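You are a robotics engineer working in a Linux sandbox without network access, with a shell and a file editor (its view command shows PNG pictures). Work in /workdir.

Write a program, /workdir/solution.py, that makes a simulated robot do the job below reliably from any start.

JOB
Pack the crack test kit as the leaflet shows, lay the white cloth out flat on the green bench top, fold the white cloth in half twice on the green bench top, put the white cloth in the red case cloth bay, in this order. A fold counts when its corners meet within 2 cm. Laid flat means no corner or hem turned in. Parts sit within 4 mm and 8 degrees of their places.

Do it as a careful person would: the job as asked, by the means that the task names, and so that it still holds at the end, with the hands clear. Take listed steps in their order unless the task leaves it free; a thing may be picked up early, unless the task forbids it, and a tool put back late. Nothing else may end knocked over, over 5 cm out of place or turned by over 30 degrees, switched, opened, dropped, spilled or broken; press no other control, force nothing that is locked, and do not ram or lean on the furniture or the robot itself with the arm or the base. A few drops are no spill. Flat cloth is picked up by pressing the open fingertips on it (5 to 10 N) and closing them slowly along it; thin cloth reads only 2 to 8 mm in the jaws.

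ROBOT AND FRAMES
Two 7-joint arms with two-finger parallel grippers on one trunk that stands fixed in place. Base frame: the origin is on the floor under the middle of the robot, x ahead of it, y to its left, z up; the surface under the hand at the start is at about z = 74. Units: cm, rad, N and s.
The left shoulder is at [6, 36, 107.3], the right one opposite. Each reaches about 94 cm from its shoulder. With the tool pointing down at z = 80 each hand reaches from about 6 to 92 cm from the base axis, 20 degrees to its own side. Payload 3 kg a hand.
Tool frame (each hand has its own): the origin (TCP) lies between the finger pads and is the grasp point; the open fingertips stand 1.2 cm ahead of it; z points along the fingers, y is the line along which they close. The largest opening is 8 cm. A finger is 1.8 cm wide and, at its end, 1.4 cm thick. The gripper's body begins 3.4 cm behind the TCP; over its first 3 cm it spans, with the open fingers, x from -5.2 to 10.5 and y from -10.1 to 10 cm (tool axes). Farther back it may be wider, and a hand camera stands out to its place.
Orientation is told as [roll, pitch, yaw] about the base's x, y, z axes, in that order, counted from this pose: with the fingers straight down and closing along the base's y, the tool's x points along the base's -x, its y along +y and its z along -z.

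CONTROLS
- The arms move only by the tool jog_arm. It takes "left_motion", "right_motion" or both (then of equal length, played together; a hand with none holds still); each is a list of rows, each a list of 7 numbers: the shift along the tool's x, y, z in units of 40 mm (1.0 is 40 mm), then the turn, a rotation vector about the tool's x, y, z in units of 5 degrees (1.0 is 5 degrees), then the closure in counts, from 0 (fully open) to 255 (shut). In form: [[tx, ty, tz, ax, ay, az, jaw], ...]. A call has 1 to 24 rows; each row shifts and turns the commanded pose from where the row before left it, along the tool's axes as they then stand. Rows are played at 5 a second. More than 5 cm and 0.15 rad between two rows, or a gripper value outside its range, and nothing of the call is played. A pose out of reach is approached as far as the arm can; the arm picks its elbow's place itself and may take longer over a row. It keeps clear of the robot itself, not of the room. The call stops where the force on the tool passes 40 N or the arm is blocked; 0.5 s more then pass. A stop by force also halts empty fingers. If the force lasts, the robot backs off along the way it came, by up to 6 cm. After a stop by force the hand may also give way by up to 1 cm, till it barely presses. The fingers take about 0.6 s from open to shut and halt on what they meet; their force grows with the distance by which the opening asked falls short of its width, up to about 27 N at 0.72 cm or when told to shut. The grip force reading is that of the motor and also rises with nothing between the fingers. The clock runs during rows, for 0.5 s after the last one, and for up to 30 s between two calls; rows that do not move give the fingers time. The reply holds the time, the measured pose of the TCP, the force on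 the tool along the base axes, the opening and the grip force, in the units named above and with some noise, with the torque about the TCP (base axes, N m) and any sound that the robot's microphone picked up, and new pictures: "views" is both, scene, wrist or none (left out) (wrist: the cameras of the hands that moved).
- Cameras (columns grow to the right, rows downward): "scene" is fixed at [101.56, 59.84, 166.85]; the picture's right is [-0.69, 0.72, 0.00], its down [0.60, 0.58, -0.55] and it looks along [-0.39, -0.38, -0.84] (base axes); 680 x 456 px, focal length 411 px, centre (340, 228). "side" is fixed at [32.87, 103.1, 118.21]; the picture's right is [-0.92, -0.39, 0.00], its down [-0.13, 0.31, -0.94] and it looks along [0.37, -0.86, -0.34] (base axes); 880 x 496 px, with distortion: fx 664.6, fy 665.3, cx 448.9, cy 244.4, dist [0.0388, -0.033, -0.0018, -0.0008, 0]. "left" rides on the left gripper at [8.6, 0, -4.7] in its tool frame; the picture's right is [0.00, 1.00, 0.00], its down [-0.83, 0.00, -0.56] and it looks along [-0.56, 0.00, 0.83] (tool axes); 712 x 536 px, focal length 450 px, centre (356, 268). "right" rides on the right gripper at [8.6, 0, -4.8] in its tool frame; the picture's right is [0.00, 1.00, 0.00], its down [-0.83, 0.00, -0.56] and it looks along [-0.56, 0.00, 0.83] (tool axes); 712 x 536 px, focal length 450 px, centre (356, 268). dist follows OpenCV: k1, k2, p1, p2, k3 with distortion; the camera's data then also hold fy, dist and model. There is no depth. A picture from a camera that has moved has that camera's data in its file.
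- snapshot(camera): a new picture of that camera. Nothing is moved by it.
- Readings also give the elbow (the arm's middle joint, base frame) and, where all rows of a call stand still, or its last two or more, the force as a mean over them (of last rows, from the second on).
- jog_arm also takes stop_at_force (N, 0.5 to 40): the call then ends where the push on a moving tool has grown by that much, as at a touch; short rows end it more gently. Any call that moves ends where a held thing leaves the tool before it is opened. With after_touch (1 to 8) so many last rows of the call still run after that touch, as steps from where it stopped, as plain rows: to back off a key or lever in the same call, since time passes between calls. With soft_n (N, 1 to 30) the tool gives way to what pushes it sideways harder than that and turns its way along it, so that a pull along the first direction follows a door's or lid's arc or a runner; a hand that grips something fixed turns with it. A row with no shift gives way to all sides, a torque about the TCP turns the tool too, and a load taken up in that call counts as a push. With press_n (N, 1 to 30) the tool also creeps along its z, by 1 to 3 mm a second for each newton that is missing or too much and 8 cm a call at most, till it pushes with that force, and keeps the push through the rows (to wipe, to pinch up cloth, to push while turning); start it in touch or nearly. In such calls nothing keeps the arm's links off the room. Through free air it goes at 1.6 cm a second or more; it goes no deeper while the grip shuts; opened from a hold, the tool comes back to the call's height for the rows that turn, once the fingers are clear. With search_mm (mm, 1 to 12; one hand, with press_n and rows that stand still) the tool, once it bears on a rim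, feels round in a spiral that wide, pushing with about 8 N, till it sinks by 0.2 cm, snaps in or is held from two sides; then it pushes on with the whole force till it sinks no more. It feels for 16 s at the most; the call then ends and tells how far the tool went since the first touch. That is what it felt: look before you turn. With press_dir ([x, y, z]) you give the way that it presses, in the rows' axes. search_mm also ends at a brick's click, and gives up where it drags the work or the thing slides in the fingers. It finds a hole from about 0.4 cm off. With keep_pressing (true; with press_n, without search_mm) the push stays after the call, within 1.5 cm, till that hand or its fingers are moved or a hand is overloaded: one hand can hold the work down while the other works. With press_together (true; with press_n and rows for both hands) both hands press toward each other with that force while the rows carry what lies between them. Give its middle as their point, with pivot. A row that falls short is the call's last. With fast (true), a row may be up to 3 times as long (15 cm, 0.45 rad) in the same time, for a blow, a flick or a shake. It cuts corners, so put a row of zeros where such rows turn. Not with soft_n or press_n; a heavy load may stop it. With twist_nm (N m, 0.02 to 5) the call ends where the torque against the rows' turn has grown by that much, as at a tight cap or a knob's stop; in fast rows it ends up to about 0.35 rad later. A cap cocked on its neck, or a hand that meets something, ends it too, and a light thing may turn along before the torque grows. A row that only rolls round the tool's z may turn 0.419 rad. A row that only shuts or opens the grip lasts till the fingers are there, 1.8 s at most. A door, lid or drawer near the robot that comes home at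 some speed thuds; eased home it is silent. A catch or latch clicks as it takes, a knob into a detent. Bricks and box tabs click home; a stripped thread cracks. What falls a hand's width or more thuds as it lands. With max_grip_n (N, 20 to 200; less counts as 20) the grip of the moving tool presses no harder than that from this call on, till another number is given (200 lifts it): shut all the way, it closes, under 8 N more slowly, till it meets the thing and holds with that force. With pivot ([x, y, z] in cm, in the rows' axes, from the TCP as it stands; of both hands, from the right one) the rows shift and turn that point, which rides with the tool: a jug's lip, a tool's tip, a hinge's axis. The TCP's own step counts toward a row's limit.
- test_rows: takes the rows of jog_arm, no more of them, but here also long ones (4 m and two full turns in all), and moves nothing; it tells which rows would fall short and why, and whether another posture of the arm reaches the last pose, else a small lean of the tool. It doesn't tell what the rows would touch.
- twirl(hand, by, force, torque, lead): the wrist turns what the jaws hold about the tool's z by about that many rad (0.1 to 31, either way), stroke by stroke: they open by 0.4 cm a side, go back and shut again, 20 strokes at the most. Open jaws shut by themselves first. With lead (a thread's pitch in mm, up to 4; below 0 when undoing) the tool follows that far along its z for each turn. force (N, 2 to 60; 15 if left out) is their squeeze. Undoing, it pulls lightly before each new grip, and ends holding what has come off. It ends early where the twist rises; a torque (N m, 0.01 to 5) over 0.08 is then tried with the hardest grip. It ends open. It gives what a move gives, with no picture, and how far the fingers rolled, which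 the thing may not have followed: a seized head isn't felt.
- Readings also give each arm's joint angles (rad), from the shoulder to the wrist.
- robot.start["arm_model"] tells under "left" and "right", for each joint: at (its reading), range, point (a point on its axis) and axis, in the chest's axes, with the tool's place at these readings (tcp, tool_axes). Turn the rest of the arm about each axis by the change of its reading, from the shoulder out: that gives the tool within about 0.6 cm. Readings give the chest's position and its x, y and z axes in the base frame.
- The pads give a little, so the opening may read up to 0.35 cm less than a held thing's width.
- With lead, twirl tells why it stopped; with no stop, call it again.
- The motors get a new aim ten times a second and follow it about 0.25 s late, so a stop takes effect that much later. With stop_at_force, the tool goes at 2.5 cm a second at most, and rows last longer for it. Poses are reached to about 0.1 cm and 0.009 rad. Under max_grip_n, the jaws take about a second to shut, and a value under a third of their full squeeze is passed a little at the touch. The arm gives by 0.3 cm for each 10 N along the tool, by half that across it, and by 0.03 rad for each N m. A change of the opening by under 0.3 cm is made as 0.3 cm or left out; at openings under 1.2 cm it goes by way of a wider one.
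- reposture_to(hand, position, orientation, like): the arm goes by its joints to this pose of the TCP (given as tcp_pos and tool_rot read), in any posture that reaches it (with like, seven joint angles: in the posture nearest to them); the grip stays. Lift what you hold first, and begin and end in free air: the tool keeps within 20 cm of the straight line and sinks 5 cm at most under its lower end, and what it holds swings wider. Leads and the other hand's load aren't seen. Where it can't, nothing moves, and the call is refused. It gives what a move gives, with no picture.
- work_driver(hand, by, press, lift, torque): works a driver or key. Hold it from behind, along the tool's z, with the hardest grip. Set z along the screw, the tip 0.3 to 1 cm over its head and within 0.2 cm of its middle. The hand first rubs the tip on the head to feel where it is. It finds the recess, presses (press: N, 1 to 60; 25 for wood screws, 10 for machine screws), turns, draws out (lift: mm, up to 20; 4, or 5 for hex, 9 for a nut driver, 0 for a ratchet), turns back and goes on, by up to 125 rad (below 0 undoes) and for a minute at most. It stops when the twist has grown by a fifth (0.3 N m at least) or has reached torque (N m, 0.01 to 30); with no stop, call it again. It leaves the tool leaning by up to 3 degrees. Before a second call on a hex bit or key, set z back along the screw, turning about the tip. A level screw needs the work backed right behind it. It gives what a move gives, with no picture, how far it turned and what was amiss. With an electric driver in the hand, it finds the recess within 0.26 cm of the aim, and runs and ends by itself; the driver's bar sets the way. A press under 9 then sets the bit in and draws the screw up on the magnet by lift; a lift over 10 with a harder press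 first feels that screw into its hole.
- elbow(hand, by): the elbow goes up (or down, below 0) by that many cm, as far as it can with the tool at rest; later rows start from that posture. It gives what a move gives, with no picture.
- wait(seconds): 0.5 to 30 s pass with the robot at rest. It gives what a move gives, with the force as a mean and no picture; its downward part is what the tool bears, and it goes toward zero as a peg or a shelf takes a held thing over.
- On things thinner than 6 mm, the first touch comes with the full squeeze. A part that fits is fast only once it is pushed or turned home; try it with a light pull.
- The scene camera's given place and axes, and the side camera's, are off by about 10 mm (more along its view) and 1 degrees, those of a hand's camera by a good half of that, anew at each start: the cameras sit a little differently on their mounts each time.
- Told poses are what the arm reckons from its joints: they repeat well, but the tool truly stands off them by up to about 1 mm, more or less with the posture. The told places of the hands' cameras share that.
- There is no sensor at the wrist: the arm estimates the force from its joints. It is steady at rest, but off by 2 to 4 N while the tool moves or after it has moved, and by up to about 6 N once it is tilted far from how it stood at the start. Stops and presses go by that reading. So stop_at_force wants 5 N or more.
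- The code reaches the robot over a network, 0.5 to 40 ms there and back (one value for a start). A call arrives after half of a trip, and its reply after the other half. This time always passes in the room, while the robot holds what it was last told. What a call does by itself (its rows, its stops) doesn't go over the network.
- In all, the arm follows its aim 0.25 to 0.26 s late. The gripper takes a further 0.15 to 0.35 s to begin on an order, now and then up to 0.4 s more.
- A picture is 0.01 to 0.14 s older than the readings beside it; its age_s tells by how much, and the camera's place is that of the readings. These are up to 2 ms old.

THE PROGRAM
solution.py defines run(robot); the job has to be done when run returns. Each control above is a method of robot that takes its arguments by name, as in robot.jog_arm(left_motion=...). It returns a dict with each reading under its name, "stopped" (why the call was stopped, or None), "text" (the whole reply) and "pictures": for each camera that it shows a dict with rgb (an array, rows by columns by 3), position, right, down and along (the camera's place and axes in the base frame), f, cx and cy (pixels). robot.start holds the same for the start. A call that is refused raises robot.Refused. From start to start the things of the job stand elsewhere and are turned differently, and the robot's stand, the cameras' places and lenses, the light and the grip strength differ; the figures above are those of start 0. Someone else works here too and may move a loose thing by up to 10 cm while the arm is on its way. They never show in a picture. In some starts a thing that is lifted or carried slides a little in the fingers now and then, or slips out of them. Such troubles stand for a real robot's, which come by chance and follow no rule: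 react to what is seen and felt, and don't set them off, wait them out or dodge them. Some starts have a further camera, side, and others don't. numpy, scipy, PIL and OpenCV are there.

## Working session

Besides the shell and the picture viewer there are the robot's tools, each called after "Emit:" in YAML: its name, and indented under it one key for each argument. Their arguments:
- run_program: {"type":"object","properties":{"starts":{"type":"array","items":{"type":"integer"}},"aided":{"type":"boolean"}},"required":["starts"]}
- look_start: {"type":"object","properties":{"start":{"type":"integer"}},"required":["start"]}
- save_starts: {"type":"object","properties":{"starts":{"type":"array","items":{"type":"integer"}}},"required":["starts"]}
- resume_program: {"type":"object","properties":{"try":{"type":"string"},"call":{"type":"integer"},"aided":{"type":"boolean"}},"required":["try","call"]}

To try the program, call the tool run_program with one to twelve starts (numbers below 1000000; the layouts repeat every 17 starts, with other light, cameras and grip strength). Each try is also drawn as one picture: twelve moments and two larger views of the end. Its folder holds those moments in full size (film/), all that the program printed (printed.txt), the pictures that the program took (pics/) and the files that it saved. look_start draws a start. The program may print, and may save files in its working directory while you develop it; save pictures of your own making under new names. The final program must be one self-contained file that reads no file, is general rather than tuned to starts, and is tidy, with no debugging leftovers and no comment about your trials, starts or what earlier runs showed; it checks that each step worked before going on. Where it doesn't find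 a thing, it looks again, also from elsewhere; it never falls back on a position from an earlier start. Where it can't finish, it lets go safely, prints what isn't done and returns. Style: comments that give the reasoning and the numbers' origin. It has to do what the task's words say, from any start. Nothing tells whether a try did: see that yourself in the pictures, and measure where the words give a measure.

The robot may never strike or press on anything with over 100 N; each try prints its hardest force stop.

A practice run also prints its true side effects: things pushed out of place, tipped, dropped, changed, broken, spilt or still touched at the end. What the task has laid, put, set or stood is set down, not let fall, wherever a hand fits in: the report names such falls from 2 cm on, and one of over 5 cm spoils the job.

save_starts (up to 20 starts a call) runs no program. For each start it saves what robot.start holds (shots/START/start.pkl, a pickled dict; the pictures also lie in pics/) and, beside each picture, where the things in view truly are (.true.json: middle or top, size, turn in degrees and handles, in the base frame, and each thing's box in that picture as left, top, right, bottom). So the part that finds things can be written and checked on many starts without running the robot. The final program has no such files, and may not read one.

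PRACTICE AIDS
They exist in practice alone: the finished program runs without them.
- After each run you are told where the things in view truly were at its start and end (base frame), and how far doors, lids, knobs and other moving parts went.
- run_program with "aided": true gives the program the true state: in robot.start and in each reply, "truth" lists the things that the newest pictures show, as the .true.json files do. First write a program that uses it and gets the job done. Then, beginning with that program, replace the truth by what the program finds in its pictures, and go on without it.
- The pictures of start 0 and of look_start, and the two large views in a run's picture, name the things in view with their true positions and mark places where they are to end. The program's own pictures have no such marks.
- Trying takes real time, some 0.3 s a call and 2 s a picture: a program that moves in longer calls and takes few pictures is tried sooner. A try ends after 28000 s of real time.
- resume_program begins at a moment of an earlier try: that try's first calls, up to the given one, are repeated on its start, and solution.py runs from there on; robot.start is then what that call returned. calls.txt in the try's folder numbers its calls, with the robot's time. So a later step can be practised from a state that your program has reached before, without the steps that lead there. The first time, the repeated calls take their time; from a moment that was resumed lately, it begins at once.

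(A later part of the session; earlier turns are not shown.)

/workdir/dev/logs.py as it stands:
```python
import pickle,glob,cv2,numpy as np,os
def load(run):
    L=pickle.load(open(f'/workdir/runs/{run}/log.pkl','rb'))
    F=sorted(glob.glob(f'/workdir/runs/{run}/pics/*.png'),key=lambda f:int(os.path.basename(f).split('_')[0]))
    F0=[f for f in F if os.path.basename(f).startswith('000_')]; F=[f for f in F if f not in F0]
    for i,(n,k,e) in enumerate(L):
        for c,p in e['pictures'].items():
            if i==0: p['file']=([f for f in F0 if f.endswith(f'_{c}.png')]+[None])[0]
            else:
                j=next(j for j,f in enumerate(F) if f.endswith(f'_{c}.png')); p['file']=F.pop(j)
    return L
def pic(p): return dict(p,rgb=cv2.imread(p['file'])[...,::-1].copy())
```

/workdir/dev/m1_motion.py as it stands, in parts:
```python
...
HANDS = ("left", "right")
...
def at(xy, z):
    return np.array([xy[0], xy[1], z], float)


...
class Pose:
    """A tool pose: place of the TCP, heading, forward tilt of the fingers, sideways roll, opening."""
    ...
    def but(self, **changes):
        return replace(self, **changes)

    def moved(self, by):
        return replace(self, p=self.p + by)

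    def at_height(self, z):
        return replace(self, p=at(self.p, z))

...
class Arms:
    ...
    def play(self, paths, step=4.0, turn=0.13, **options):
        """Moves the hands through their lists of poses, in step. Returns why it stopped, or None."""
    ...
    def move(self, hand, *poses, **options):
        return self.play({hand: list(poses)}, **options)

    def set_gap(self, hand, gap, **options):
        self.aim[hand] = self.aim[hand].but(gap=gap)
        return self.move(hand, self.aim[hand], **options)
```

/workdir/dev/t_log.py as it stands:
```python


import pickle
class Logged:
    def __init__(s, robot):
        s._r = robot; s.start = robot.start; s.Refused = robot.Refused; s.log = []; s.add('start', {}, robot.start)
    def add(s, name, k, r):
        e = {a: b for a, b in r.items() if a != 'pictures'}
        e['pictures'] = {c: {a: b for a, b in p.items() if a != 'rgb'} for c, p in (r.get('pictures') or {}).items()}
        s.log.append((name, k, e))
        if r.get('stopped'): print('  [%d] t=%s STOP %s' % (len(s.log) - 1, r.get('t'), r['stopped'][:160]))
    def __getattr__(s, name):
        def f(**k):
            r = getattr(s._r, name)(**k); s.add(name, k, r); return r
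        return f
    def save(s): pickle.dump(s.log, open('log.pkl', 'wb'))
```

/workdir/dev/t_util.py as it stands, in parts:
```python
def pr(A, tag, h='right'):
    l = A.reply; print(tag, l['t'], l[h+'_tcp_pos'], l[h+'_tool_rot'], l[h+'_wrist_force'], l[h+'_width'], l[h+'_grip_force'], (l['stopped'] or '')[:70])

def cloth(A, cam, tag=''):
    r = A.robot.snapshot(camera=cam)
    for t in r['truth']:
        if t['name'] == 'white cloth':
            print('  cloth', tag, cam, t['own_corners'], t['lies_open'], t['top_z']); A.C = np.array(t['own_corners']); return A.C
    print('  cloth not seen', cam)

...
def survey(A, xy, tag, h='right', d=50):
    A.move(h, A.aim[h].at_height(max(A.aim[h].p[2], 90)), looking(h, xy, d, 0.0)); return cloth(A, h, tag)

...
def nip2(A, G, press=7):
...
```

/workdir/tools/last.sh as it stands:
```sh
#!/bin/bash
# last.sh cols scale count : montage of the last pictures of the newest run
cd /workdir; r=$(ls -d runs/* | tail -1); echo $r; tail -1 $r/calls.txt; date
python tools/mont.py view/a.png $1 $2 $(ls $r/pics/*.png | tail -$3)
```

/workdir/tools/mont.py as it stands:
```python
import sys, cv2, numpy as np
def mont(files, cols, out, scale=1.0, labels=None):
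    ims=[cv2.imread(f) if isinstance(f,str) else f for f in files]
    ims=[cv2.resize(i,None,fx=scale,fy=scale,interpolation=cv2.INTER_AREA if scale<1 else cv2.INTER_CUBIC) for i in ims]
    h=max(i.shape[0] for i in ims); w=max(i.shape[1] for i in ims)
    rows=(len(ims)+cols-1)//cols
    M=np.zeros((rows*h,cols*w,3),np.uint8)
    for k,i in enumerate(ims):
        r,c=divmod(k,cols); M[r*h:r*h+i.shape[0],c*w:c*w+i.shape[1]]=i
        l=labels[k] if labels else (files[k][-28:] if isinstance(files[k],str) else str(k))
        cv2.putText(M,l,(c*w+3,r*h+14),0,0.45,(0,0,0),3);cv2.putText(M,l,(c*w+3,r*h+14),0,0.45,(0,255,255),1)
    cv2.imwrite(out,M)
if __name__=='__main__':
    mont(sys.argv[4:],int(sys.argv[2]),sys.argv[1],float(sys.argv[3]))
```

View /workdir/view/a.png

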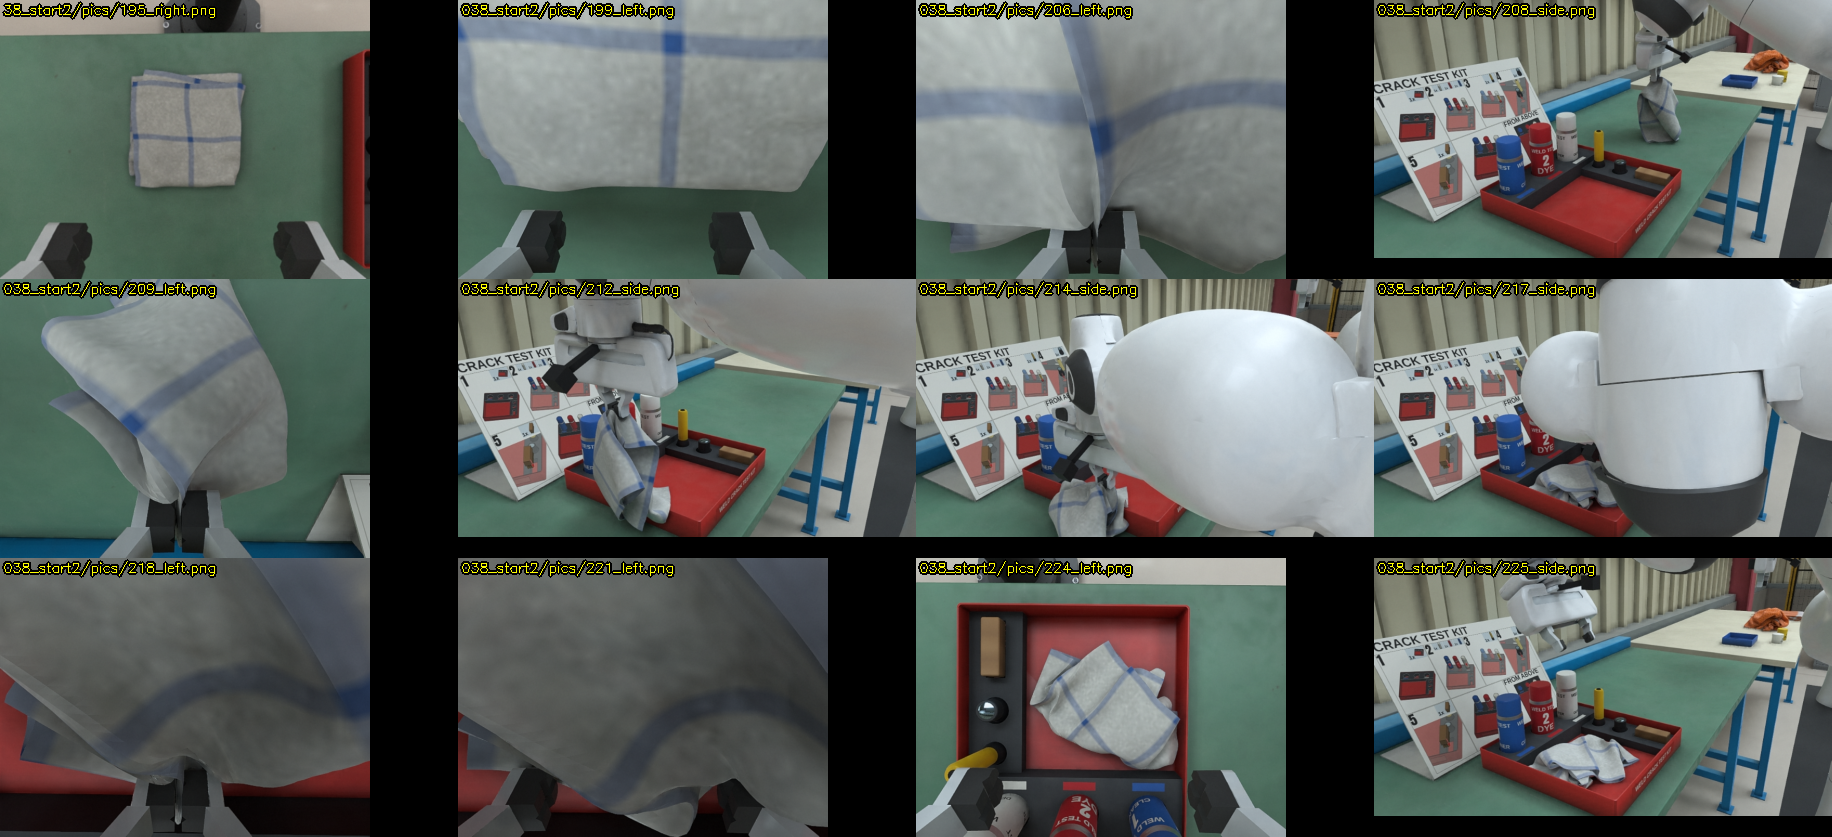

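```bash
cd /workdir
python3 - <<'EOF'
import pickle
L=pickle.load(open('/workdir/runs/038_start2/log.pkl','rb'))
for i,(n,k,e) in enumerate(L):
    if 'left_elbow' in e and i>12: print(i,e['left_tcp_pos'],e['left_tool_rot'],e['left_elbow'],e['left_joint angles'])
print([j['range'] for j in L[0][2]['arm_model']['left']['joints']] if 'arm_model' in L[0][2] else '')
EOF
cat > dev/t1.py <<'EOF'

xn = 35; cy = 30; cx = 55.5

def go(A):
    cloth(A, 'left'); h = 'left'
    for k in HANDS: A.aim[k] = A.aim[k].but(gap=0)
    A.play({k: [A.aim[k].but(roll=0)] for k in HANDS}, turn=.08); cloth(A, 'left', 'upright')
    mid = (A.aim['left'].p + A.aim['right'].p)[:2] / 2; print(mid)
    A.play({k: [A.aim[k].but(gap=3.4)] * 2 for k in HANDS}); cloth(A, 'left', 'open')
    A.play({k: [A.aim[k].at_height(84)] for k in HANDS}, step=1.5); cloth(A, 'left', 'clear')
    A.play({'left': [A.aim['left'].at_height(95), A.aim['left'].at_height(95)], 'right': [A.aim['right'].at_height(100), Pose(np.array([36., -52, 108]))]})
    survey(A, mid - [6, 0], 'fin', 'left', d=36); A.robot.snapshot(camera='side')
    g = Pose(at(mid, 76.6), H, gap=5)
    A.move(h, g.at_height(90), g.at_height(82)); A.robot.snapshot(camera=h); A.move(h, g, step=1.5); A.set_gap(h, 0); pr(A, 'grip', h); cloth(A, 'left', 'grip')
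    g = A.aim[h]; A.move(h, g.at_height(94), step=2); cloth(A, 'side', 'hang')
    P = lambda y, z: g.but(p=np.array([cx - 4.6, cy + y, z]), yaw=0)
    A.move(h, g.at_height(104), P(-30, 104), P(19, 104), P(19, 96), step=3); cloth(A, 'side', 'hang')
    A.move(h, P(19, 86), P(13.5, 82), step=1.5); cloth(A, 'side', 'in')
    A.move(h, P(5, 80), P(-1.7, 77.2), step=1.5); cloth(A, 'side', 'in')
    A.set_gap(h, 2.6); A.move(h, P(-4.2, 77.9).but(gap=2.6), P(-6.7, 79.7).but(gap=2.6), step=.8)
    A.move(h, A.aim[h].at_height(100)); survey(A, (cx - 5, cy + 3.8), 'bay', 'left', d=36); A.robot.snapshot(camera='side')

def run(robot):
    robot = Logged(robot)
    try: go(Arms(robot))
    finally: robot.save()
EOF
cat dev/m1_motion.py dev/m2_room.py dev/t_log.py dev/t_util.py dev/t1.py > solution.py
```

```text
15 [50.93, 20.68, 103.86] [0.002, -0.005, -1.569] [23.08, 59.7, 121.9] [-1.218, 1.171, 1.88, 2.267, -1.072, 1.531, -0.466]
16 [50.9, 49.99, 97.75] [0.0, -0.005, -1.569] [6.69, 68.01, 114.0] [-1.805, 1.415, 1.799, 2.328, -1.295, 1.625, -1.018]
18 [50.83, 43.95, 82.19] [-0.002, -0.005, -1.569] [10.39, 68.19, 110.39] [-1.689, 1.435, 1.429, 2.412, -1.581, 1.374, -0.857]
20 [50.88, 25.73, 76.87] [-0.002, -0.005, -1.569] [23.89, 63.3, 108.88] [-1.237, 1.45, 1.299, 2.363, -1.677, 1.292, -0.445]
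23 [50.89, 25.67, 76.1] [0.004, -0.005, -1.569] [24.02, 63.22, 108.71] [-1.23, 1.452, 1.279, 2.358, -1.695, 1.276, -0.442]
24 [50.79, 25.65, 75.88] [0.004, -0.002, -1.569] [24.11, 63.11, 108.71] [-1.227, 1.449, 1.272, 2.358, -1.7, 1.272, -0.438]
26 [50.84, 25.82, 99.51] [-0.002, -0.004, -1.569] [20.99, 63.2, 117.3] [-1.326, 1.318, 1.831, 2.351, -1.206, 1.569, -0.511]
27 [55.09, 33.75, 101.23] [-0.005, 0.586, -0.003] [25.31, 55.9, 124.59] [-1.103, 0.976, 1.51, 1.794, -0.649, 1.873, 0.641]
Traceback (most recent call last):
  File "<stdin>", line 5, in <module>
KeyError: 'joints'
```

Emit:
resume_program:
  try: "032_start2"
  call: 149
  aided: true

```text
start 2: the program ran to its end; ended at 321 s after 31 calls; force stops 0; side effects: none; picture: runs/039_start2/film.png
truly, at the start (base frame, cm): blue cleaner can middle [62.7, -0.9, 81.5], turned 39.0 degrees; red dye can middle [53.6, 5.8, 81.5], turned -50.0 degrees; white developer can middle [44.2, 0.7, 81.5], turned -156.0 degrees; inspection torch middle [71.4, 9.2, 79.6], turned 99.0 degrees; stand magnifier middle [55.2, -7.4, 76.3], turned -77.0 degrees; brass block brush middle [42.8, -10.8, 76.0], turned -20.0 degrees; white cloth middle [60.1, -25.0, 74.6], its own corners [[48.9, -22.8, 74.2], [40.4, -38.3, 74.1], [73.2, -30.1, 74.1], [80.2, -10.2, 74.1]], 54% lying open; green bench top top [65.5, 0.0, 74.0], turned -90.0 degrees; red case cloth bay top [50.9, 33.8, 74.4], turned -90.0 degrees; red case middle [55.5, 30.0, 76.4], turned -90.0 degrees; test kit leaflet middle [86.1, 32.7, 87.3], turned -89.0 degrees
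truly, at the end (base frame, cm): blue cleaner can middle [67.4, 40.4, 81.9], turned 62.0 degrees; red dye can middle [67.4, 30.9, 81.9], turned -28.0 degrees; white developer can middle [67.4, 21.4, 81.9], turned -134.0 degrees; inspection torch middle [59.6, 18.5, 80.0], turned 122.0 degrees; stand magnifier middle [53.3, 18.7, 76.7], turned -54.0 degrees; brass block brush middle [44.7, 18.7, 76.4], turned -90.0 degrees; white cloth middle [51.1, 36.4, 75.0], its own corners [[42.6, 44.5, 75.3], [44.0, 45.1, 76.8], [44.2, 44.4, 78.2], [44.0, 44.0, 75.3]], 25% lying open; green bench top top [65.5, 0.0, 74.0], turned -90.0 degrees; red case cloth bay top [50.9, 33.9, 74.4], turned -90.0 degrees; red case middle [55.5, 30.0, 76.4], turned -90.0 degrees; test kit leaflet middle [86.1, 32.7, 87.3], turned -89.0 degrees
  cloth  left [[42.5, -21.0, 74.7], [41.9, -20.9, 74.1], [41.6, -21.2, 74.6], [40.3, -19.0, 74.2]] 0.24 78.1
  cloth upright left [[43.1, -20.8, 74.7], [42.4, -20.7, 74.1], [42.1, -21.0, 74.6], [40.8, -18.7, 74.2]] 0.23 77.8
[ 57.875 -12.05 ]
  cloth open left [[43.0, -20.8, 74.7], [42.4, -20.7, 74.1], [42.1, -21.0, 74.7], [40.8, -18.8, 74.2]] 0.24 77.0
  cloth clear left [[43.0, -20.8, 74.7], [42.4, -20.7, 74.1], [42.1, -21.0, 74.7], [40.8, -18.8, 74.2]] 0.26 76.4
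  cloth fin left [[43.0, -20.8, 74.7], [42.4, -20.7, 74.1], [42.1, -21.0, 74.7], [40.8, -18.8, 74.2]] 0.26 76.4
grip 297.8 [57.95, -11.97, 76.65] [0.004, 0.002, 1.576] [-0.1, 0.1, 0.3] 0.29 19.9 
  cloth grip left [[43.0, -20.8, 74.7], [42.4, -20.8, 74.1], [42.1, -21.0, 74.7], [40.8, -18.8, 74.2]] 0.25 76.7
  cloth hang side [[56.7, -20.5, 76.2], [56.6, -20.4, 74.1], [55.2, -20.0, 74.8], [56.3, -18.7, 74.7]] 0.08 93.8
  cloth hang side [[47.8, 54.5, 77.4], [46.4, 49.0, 74.5], [47.6, 51.2, 74.1], [48.3, 52.3, 76.1]] 0.09 95.8
  cloth in side [[46.6, 55.6, 74.1], [46.1, 47.5, 74.1], [46.8, 51.1, 74.1], [46.5, 50.7, 74.3]] 0.14 81.7
  cloth in side [[42.9, 44.4, 75.2], [44.0, 45.1, 76.8], [44.2, 44.4, 78.3], [44.1, 43.9, 75.7]] 0.24 78.3
  cloth bay left [[42.6, 44.5, 75.3], [44.0, 45.1, 76.8], [44.2, 44.4, 78.2], [44.0, 44.0, 75.3]] 0.25 78.2
```

```bash
cd /workdir; bash tools/last.sh 4 0.52 14
```

```text
runs/039_start2
180 321.1 s snapshot
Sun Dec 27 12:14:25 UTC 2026
```

View /workdir/view/a.png

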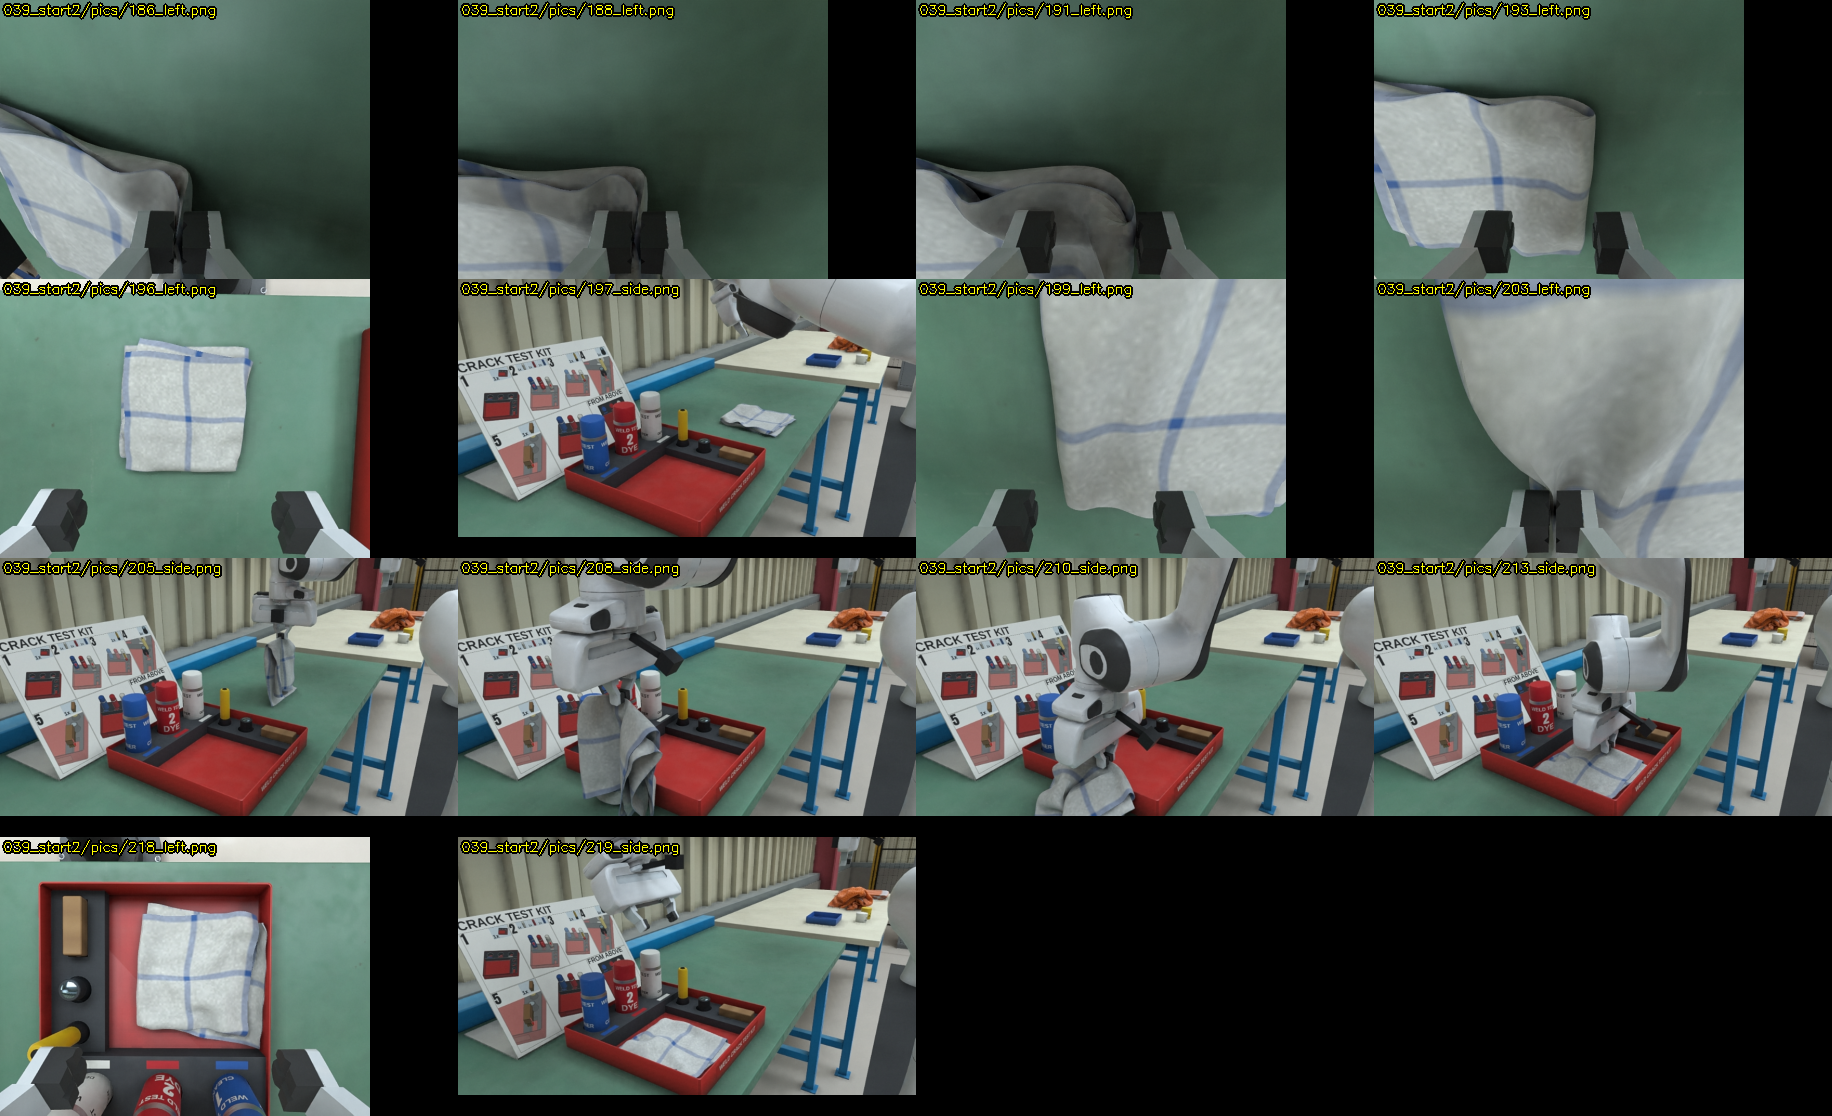

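```bash
cd /workdir
cat > /tmp/e.py <<'EOF'
import sys; sys.path.insert(0,'/workdir/dev')
from logs import *
L=load('038_start2')
p=[e['pictures']['right'] for n,k,e in L[1:] if 'right' in e['pictures']][0]; p=pic(p)
c=np.load('/workdir/dev/cal2_right.npy')
from scipy.spatial.transform import Rotation as Rot
C=np.array([p['right'],p['down'],p['along']]).T; o=p['position']+C@c[:3]; C=C@Rot.from_rotvec(c[3:]).as_matrix()
im=p['rgb'].astype(float)
for u in range(270,460,20):
    col=im[:,u]; m=(col[:,0]>col[:,1]*.85); v=np.where(m[100:420])[0]+100
    if len(v):
        d=C@[(u-355.5)/450.5,(v.max()+.5-267.5)/450.5,1]; print(u,(o+d*(75-o[2])/d[2]).round(2))
EOF
python3 /tmp/e.py
python3 - <<'EOF'
import pickle
s=pickle.load(open('/workdir/shots/0/start.pkl','rb')); print(s['arm_model']['left'])
EOF
```

```text
270 [ 60.19 -19.71  75.  ]
290 [ 60.37 -17.95  75.  ]
310 [ 60.29 -16.2   75.  ]
330 [ 60.21 -14.45  75.  ]
350 [ 60.22 -12.7   75.  ]
370 [ 60.23 -10.95  75.  ]
390 [60.33 -9.21 75.  ]
410 [60.25 -7.46 75.  ]
430 [60.08 -5.72 75.  ]
450 [60.   -3.98 75.  ]
{'at': [0.11449, -0.19199, 0.09791, 2.38447, 0.02321, 0.94702, 0.19775], 'range': [[-2.86234, 2.86234], [-1.72788, 1.72788], [-2.86234, 2.86234], [0.10472, 3.03687], [-2.86234, 2.86234], [-0.57596, 3.12414], [-3.64774, 2.07694]], 'point': [[6.0, 36.0, 0.0], [6.0, 36.0, 0.0], [0.01, 36.69, 31.02], [7.92, 34.97, 32.59], [43.2, 27.72, 16.9], [43.2, 27.72, 16.9], [51.84, 25.99, 6.21]], 'axis': [[0.0, 0.0, -1.0], [0.1142, 0.9935, 0.0], [0.1896, -0.0218, -0.9816], [0.2091, 0.9777, 0.0187], [-0.7967, 0.1593, 0.583], [0.1959, 0.9806, -0.0002], [-0.0013, 0.0005, 1.0]], 'slides': [False, False, False, False, False, False, False], 'tcp': [51.85, 25.99, -3.79], 'tool_axes': [[-1.0, -0.0006, -0.0013], [-0.0006, 1.0, -0.0005],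 [0.0013, -0.0005, -1.0]]}
```

```bash
cd /workdir && cat > dev/t1.py <<'EOF'

xn = 35; cy = 30; cx = 55.5

def go(A):
    cloth(A, 'right'); h = 'left'
    A.move('right', Pose(np.array([36., -52, 108])))
    g = Pose(at((60.0, -12.0), 77), H, 0, .15, gap=2.8)
    A.move(h, g.at_height(95)); A.move(h, g.at_height(80)); A.robot.snapshot(camera=h); nip2(A, {h: g}, 9); cloth(A, 'left', 'up')
    g = A.aim[h].but(roll=0); A.move(h, g.at_height(94), step=2); A.move(h, g.at_height(101)); cloth(A, 'side', 'hang')
    P = lambda y, z: g.but(p=np.array([cx - 4.6, cy + y, z]), yaw=0)
    A.move(h, P(-30, 108), P(19, 108), P(19, 98), step=3); cloth(A, 'side', 'hang')
    A.move(h, P(19, 92), P(13, 83), step=1.5); cloth(A, 'side', 'in')
    A.move(h, P(4, 80), P(-4.4, 77.0), step=1.5); cloth(A, 'side', 'in')
    A.set_gap(h, 2.6); A.move(h, P(-4.4, 80).but(gap=2.6), step=.8)
    A.move(h, A.aim[h].at_height(100)); survey(A, (cx - 5, cy + 3.8), 'bay', 'left', d=36); A.robot.snapshot(camera='side')

def run(robot):
    robot = Logged(robot)
    try: go(Arms(robot))
    finally: robot.save()
EOF
cat dev/m1_motion.py dev/m2_room.py dev/t_log.py dev/t_util.py dev/t1.py > solution.py
```

```text
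(no output)
```

Emit:
resume_program:
  try: "032_start2"
  call: 156
  aided: true

```text
start 2: the program ran to its end; ended at 330 s after 27 calls; force stops 0; side effects: none; picture: runs/040_start2/film.png
truly, at the start (base frame, cm): blue cleaner can middle [62.7, -0.9, 81.5], turned 39.0 degrees; red dye can middle [53.6, 5.8, 81.5], turned -50.0 degrees; white developer can middle [44.2, 0.7, 81.5], turned -156.0 degrees; inspection torch middle [71.4, 9.2, 79.6], turned 99.0 degrees; stand magnifier middle [55.2, -7.4, 76.3], turned -77.0 degrees; brass block brush middle [42.8, -10.8, 76.0], turned -20.0 degrees; white cloth middle [60.1, -25.0, 74.6], its own corners [[48.9, -22.8, 74.2], [40.4, -38.3, 74.1], [73.2, -30.1, 74.1], [80.2, -10.2, 74.1]], 54% lying open; green bench top top [65.5, 0.0, 74.0], turned -90.0 degrees; red case cloth bay top [50.9, 33.8, 74.4], turned -90.0 degrees; red case middle [55.5, 30.0, 76.4], turned -90.0 degrees; test kit leaflet middle [86.1, 32.7, 87.3], turned -89.0 degrees
truly, at the end (base frame, cm): blue cleaner can middle [67.4, 40.4, 81.9], turned 62.0 degrees; red dye can middle [67.4, 30.9, 81.9], turned -28.0 degrees; white developer can middle [67.4, 21.4, 81.9], turned -134.0 degrees; inspection torch middle [59.6, 18.5, 80.0], turned 122.0 degrees; stand magnifier middle [53.3, 18.7, 76.7], turned -54.0 degrees; brass block brush middle [44.7, 18.7, 76.4], turned -90.0 degrees; white cloth middle [50.7, -12.2, 74.5], its own corners [[42.6, -20.9, 74.7], [41.9, -20.9, 74.1], [41.6, -21.1, 74.7], [40.3, -18.9, 74.2]], 27% lying open; green bench top top [65.5, 0.0, 74.0], turned -90.0 degrees; red case cloth bay top [50.9, 33.9, 74.4], turned -90.0 degrees; red case middle [55.5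, 30.0, 76.4], turned -90.0 degrees; test kit leaflet middle [86.1, 32.7, 87.3], turned -89.0 degrees
  cloth  right [[42.5, -21.0, 74.7], [41.9, -20.9, 74.1], [41.6, -21.2, 74.7], [40.3, -19.0, 74.1]] 0.27 76.4
  pressed [(75.56, 8.43)]
  grip [(0.0, 14.0)]
nip 306.5 [59.88, -12.07, 76.86] [0.145, 0.005, 1.573] [-0.5, -0.2, 0.2] 0.0 13.7 
  cloth up left [[42.6, -20.9, 74.7], [41.9, -20.9, 74.1], [41.6, -21.1, 74.7], [40.3, -18.9, 74.2]] 0.27 76.4
  cloth hang side [[42.6, -20.9, 74.7], [41.9, -20.9, 74.1], [41.6, -21.1, 74.7], [40.3, -18.9, 74.2]] 0.27 76.4
  cloth hang side [[42.6, -20.9, 74.7], [41.9, -20.9, 74.1], [41.6, -21.1, 74.7], [40.3, -18.9, 74.2]] 0.27 76.4
  cloth in side [[42.6, -20.9, 74.7], [41.9, -20.9, 74.1], [41.6, -21.1, 74.7], [40.3, -18.9, 74.2]] 0.27 76.4
  cloth in side [[42.6, -20.9, 74.7], [41.9, -20.9, 74.1], [41.6, -21.1, 74.7], [40.3, -18.9, 74.2]] 0.27 76.4
  cloth bay left [[42.6, -20.9, 74.7], [41.9, -20.9, 74.1], [41.6, -21.1, 74.7], [40.3, -18.9, 74.2]] 0.27 76.4
```

```bash
cd /workdir; bash tools/last.sh 3 0.62 9
```

```text
runs/040_start2
183 329.6 s snapshot
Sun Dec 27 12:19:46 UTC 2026
```

View /workdir/view/a.png

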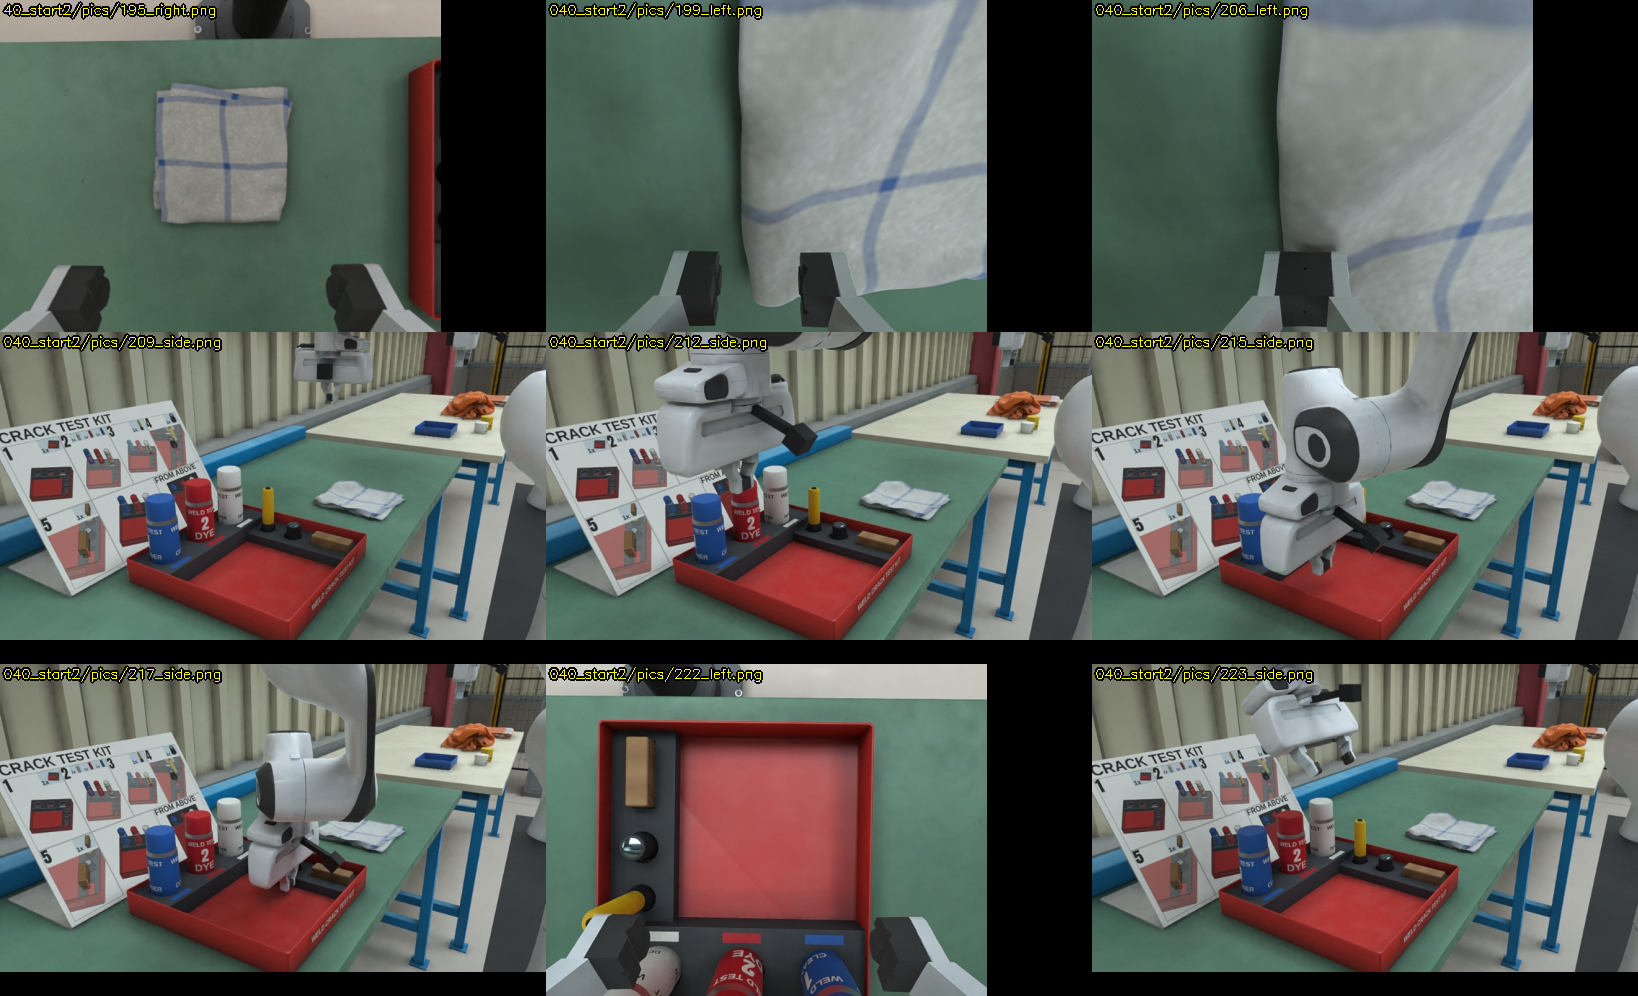

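```bash
cd /workdir
python3 - <<'EOF'
s=open('/workdir/dev/t1.py').read()
a=s.index("    g = Pose(at((60.0"); b=s.index("    g = A.aim[h].but(roll=0)")
s=s[:a]+'''    for d, gap, press in [(2.0, 2.6, 9), (2.6, 3.2, 9), (3.2, 3.8, 9), (3.6, 4, 12)]:
        g = Pose(at((60.25 - d + gap / 2, -12.0), 77), H, 0, 0, gap=gap); print(d, gap)
        A.move(h, g.at_height(max(80, A.aim[h].p[2]))); miss = nip2(A, {h: g}, press); cloth(A, 'left', 'up')
        if not miss: break
    else: return
'''+s[b:]
open('/workdir/dev/t1.py','w').write(s)
EOF
cat dev/m1_motion.py dev/m2_room.py dev/t_log.py dev/t_util.py dev/t1.py > solution.py
```

```text
(no output)
```

Emit:
resume_program:
  try: "032_start2"
  call: 156
  aided: true

```text
start 2: the program ran to its end; ended at 336 s after 26 calls; force stops 0; side effects: none; picture: runs/041_start2/film.png
truly, at the start (base frame, cm): blue cleaner can middle [62.7, -0.9, 81.5], turned 39.0 degrees; red dye can middle [53.6, 5.8, 81.5], turned -50.0 degrees; white developer can middle [44.2, 0.7, 81.5], turned -156.0 degrees; inspection torch middle [71.4, 9.2, 79.6], turned 99.0 degrees; stand magnifier middle [55.2, -7.4, 76.3], turned -77.0 degrees; brass block brush middle [42.8, -10.8, 76.0], turned -20.0 degrees; white cloth middle [60.1, -25.0, 74.6], its own corners [[48.9, -22.8, 74.2], [40.4, -38.3, 74.1], [73.2, -30.1, 74.1], [80.2, -10.2, 74.1]], 54% lying open; green bench top top [65.5, 0.0, 74.0], turned -90.0 degrees; red case cloth bay top [50.9, 33.8, 74.4], turned -90.0 degrees; red case middle [55.5, 30.0, 76.4], turned -90.0 degrees; test kit leaflet middle [86.1, 32.7, 87.3], turned -89.0 degrees
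truly, at the end (base frame, cm): blue cleaner can middle [67.4, 40.4, 81.9], turned 62.0 degrees; red dye can middle [67.4, 30.9, 81.9], turned -28.0 degrees; white developer can middle [67.4, 21.4, 81.9], turned -134.0 degrees; inspection torch middle [59.6, 18.5, 80.0], turned 122.0 degrees; stand magnifier middle [53.3, 18.7, 76.7], turned -54.0 degrees; brass block brush middle [44.7, 18.7, 76.4], turned -90.0 degrees; white cloth middle [51.8, 38.0, 76.7], its own corners [[46.5, 43.8, 75.4], [45.7, 44.6, 74.5], [58.9, 44.5, 75.7], [56.4, 46.0, 74.1]], 23% lying open; green bench top top [65.5, 0.0, 74.0], turned -90.0 degrees; red case middle [55.5, 30.0, 76.4], turned -90.0 degrees; test kit leaflet middle [86.1, 32.7, 87.3], turned -89.0 degrees
  cloth  right [[42.5, -21.0, 74.7], [41.9, -20.9, 74.1], [41.6, -21.2, 74.7], [40.3, -19.0, 74.1]] 0.27 76.4
2.0 2.6
  pressed [(75.5, 6.82)]
  grip [(0.44, 2.8)]
  grip [(0.23, 20.2)]
nip 312.6 [59.49, -12.15, 77.04] [0.003, 0.009, 1.571] [-0.1, 0.2, 0.5] 0.21 19.5 
  cloth up left [[43.0, -20.5, 74.7], [42.3, -20.4, 74.1], [42.0, -20.6, 74.7], [40.9, -18.4, 74.1]] 0.25 78.1
  cloth hang side [[58.1, -16.1, 80.7], [64.7, -14.0, 80.3], [57.6, -12.6, 74.4], [55.2, -8.8, 74.1]] 0.11 100.9
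  cloth hang side [[50.0, 48.5, 77.4], [47.4, 46.0, 77.2], [55.5, 45.0, 75.6], [58.6, 53.7, 74.1]] 0.14 97.9
  cloth in side [[47.8, 49.2, 74.1], [47.4, 46.3, 74.1], [55.3, 44.9, 75.6], [58.6, 53.9, 74.1]] 0.18 84.9
  cloth in side [[46.5, 43.8, 75.4], [45.7, 44.6, 74.5], [56.7, 44.3, 75.3], [56.5, 46.2, 74.1]] 0.22 80.6
  cloth bay left [[46.5, 43.8, 75.4], [45.7, 44.6, 74.5], [58.9, 44.5, 75.7], [56.4, 46.0, 74.1]] 0.23 80.4
```

```bash
cd /workdir; bash tools/last.sh 3 0.62 9
```

```text
runs/041_start2
182 335.8 s snapshot
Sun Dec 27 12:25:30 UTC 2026
```

View /workdir/view/a.png

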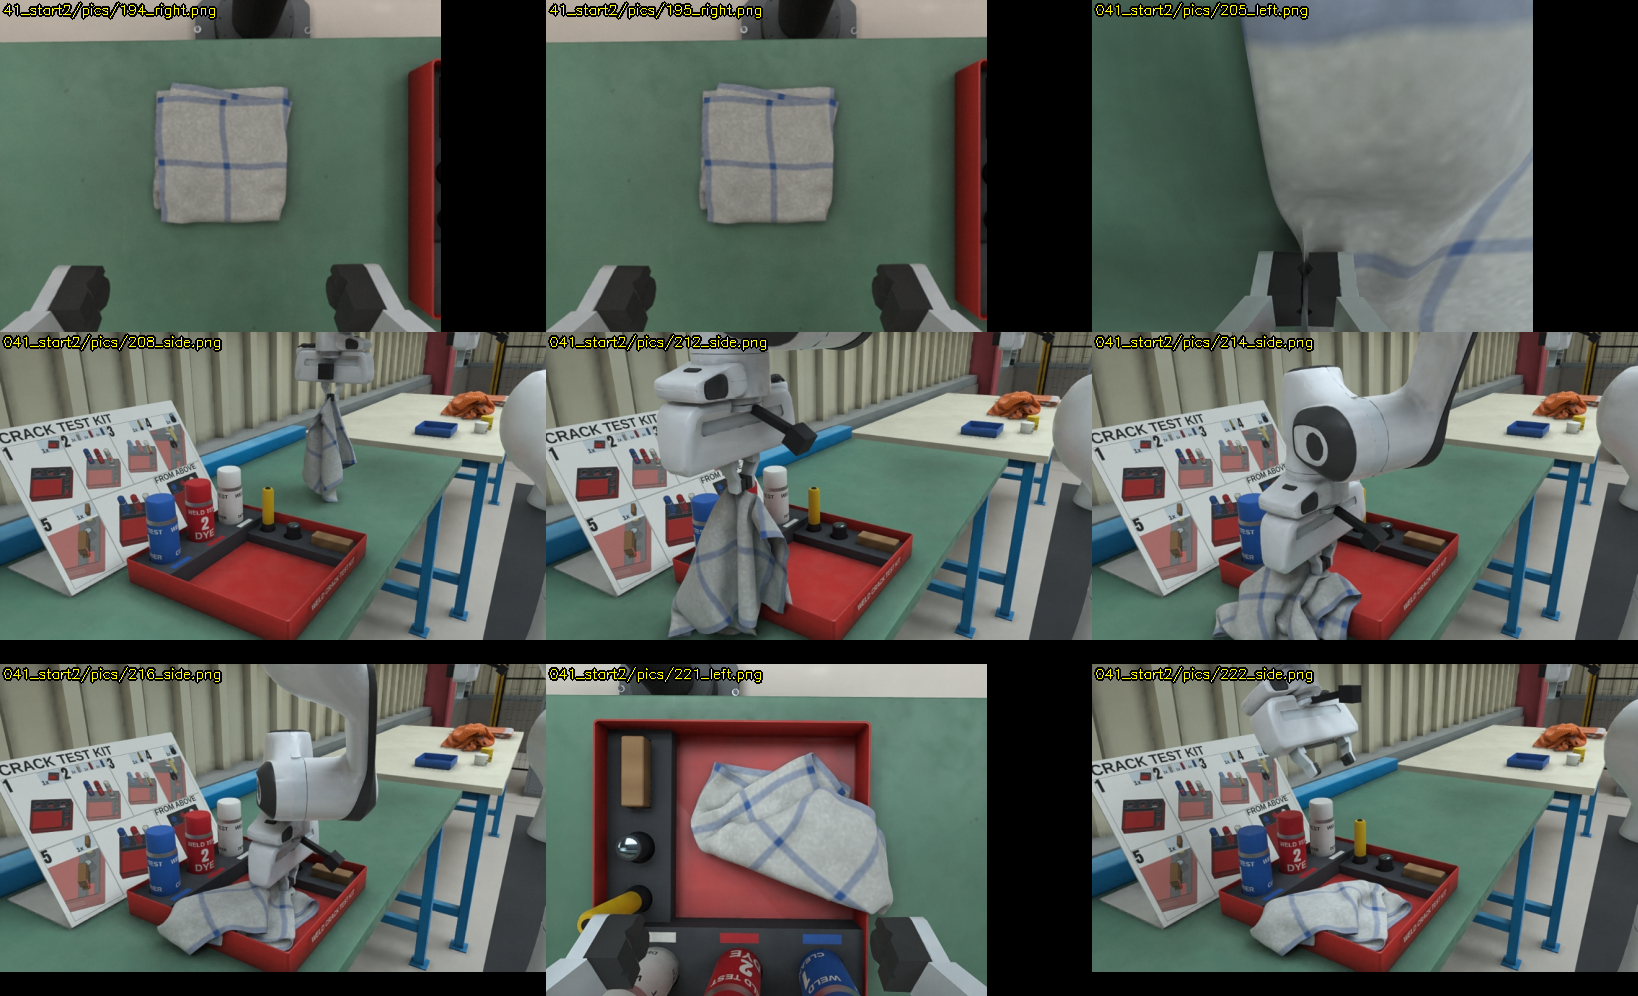

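```bash
cd /workdir
cat > dev/t1.py <<'EOF'

xn = 35; cy = 30; cx = 55.5

def go(A):
    cloth(A, 'right'); h = 'right'
    A.move('left', Pose(np.array([57., -4, 98]), -H, .15, gap=7))
    for d, gap, press in [(2.0, 2.6, 9), (2.6, 3.2, 9), (3.2, 3.8, 9)]:
        g = Pose(at((60.2 - d + gap / 2, -19.6), 77), H, 0, 0, gap=gap); print(d, gap)
        A.move(h, g.at_height(max(80, min(A.aim[h].p[2], 95)))); miss = nip2(A, {h: g}, press); cloth(A, h, 'up')
        if not miss: break
    else: return
    r = A.aim[h]; A.move(h, r.but(p=r.p + [-4, .5, 4.5], tilt=.5), step=1); cloth(A, 'side', 'raised'); A.robot.snapshot(camera='left')
    h = 'left'; g = Pose(np.array([56.8, -11.2, 76.5]), -H, .15, gap=7)
    print(A.move(h, g.moved(np.array([0, 4, 14])), g.moved(np.array([0, 1, 7])))); A.robot.snapshot(camera='left')
    print(A.move(h, g, step=1.2, stop_at_force=8)); A.robot.snapshot(camera='left'); A.move(h, *[A.aim[h].but(gap=w) for w in (4, 2, 0)]); pr(A, 'face', h); cloth(A, h, 'face')
    A.set_gap('right', 4); r = A.aim['right']; A.move('right', r.moved(np.array([0, -5, 7])), Pose(np.array([36., -52, 108])))
    g = A.aim[h].but(tilt=0); A.move(h, g.at_height(94), step=2); A.move(h, g.at_height(101)); cloth(A, 'side', 'hang')
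    P = lambda y, z: g.but(p=np.array([cx - 4.6, cy + y, z]), yaw=0)
    A.move(h, P(-30, 106), P(19, 106), P(19, 97), step=3); cloth(A, 'side', 'hang')
    A.move(h, P(19, 90), P(13, 83), step=1.5); cloth(A, 'side', 'in')
    A.move(h, P(4, 80), P(-3.2, 77.2), step=1.5); cloth(A, 'side', 'in')
    A.set_gap(h, 3); A.move(h, P(-3.8, 80).but(gap=3), step=.8)
    A.move(h, A.aim[h].at_height(100)); survey(A, (cx - 5, cy + 3.8), 'bay', 'left', d=36); A.robot.snapshot(camera='side')

def run(robot):
    robot = Logged(robot)
    try: go(Arms(robot))
    finally: robot.save()
EOF
cat dev/m1_motion.py dev/m2_room.py dev/t_log.py dev/t_util.py dev/t1.py > solution.py
```

```text
(no output)
```

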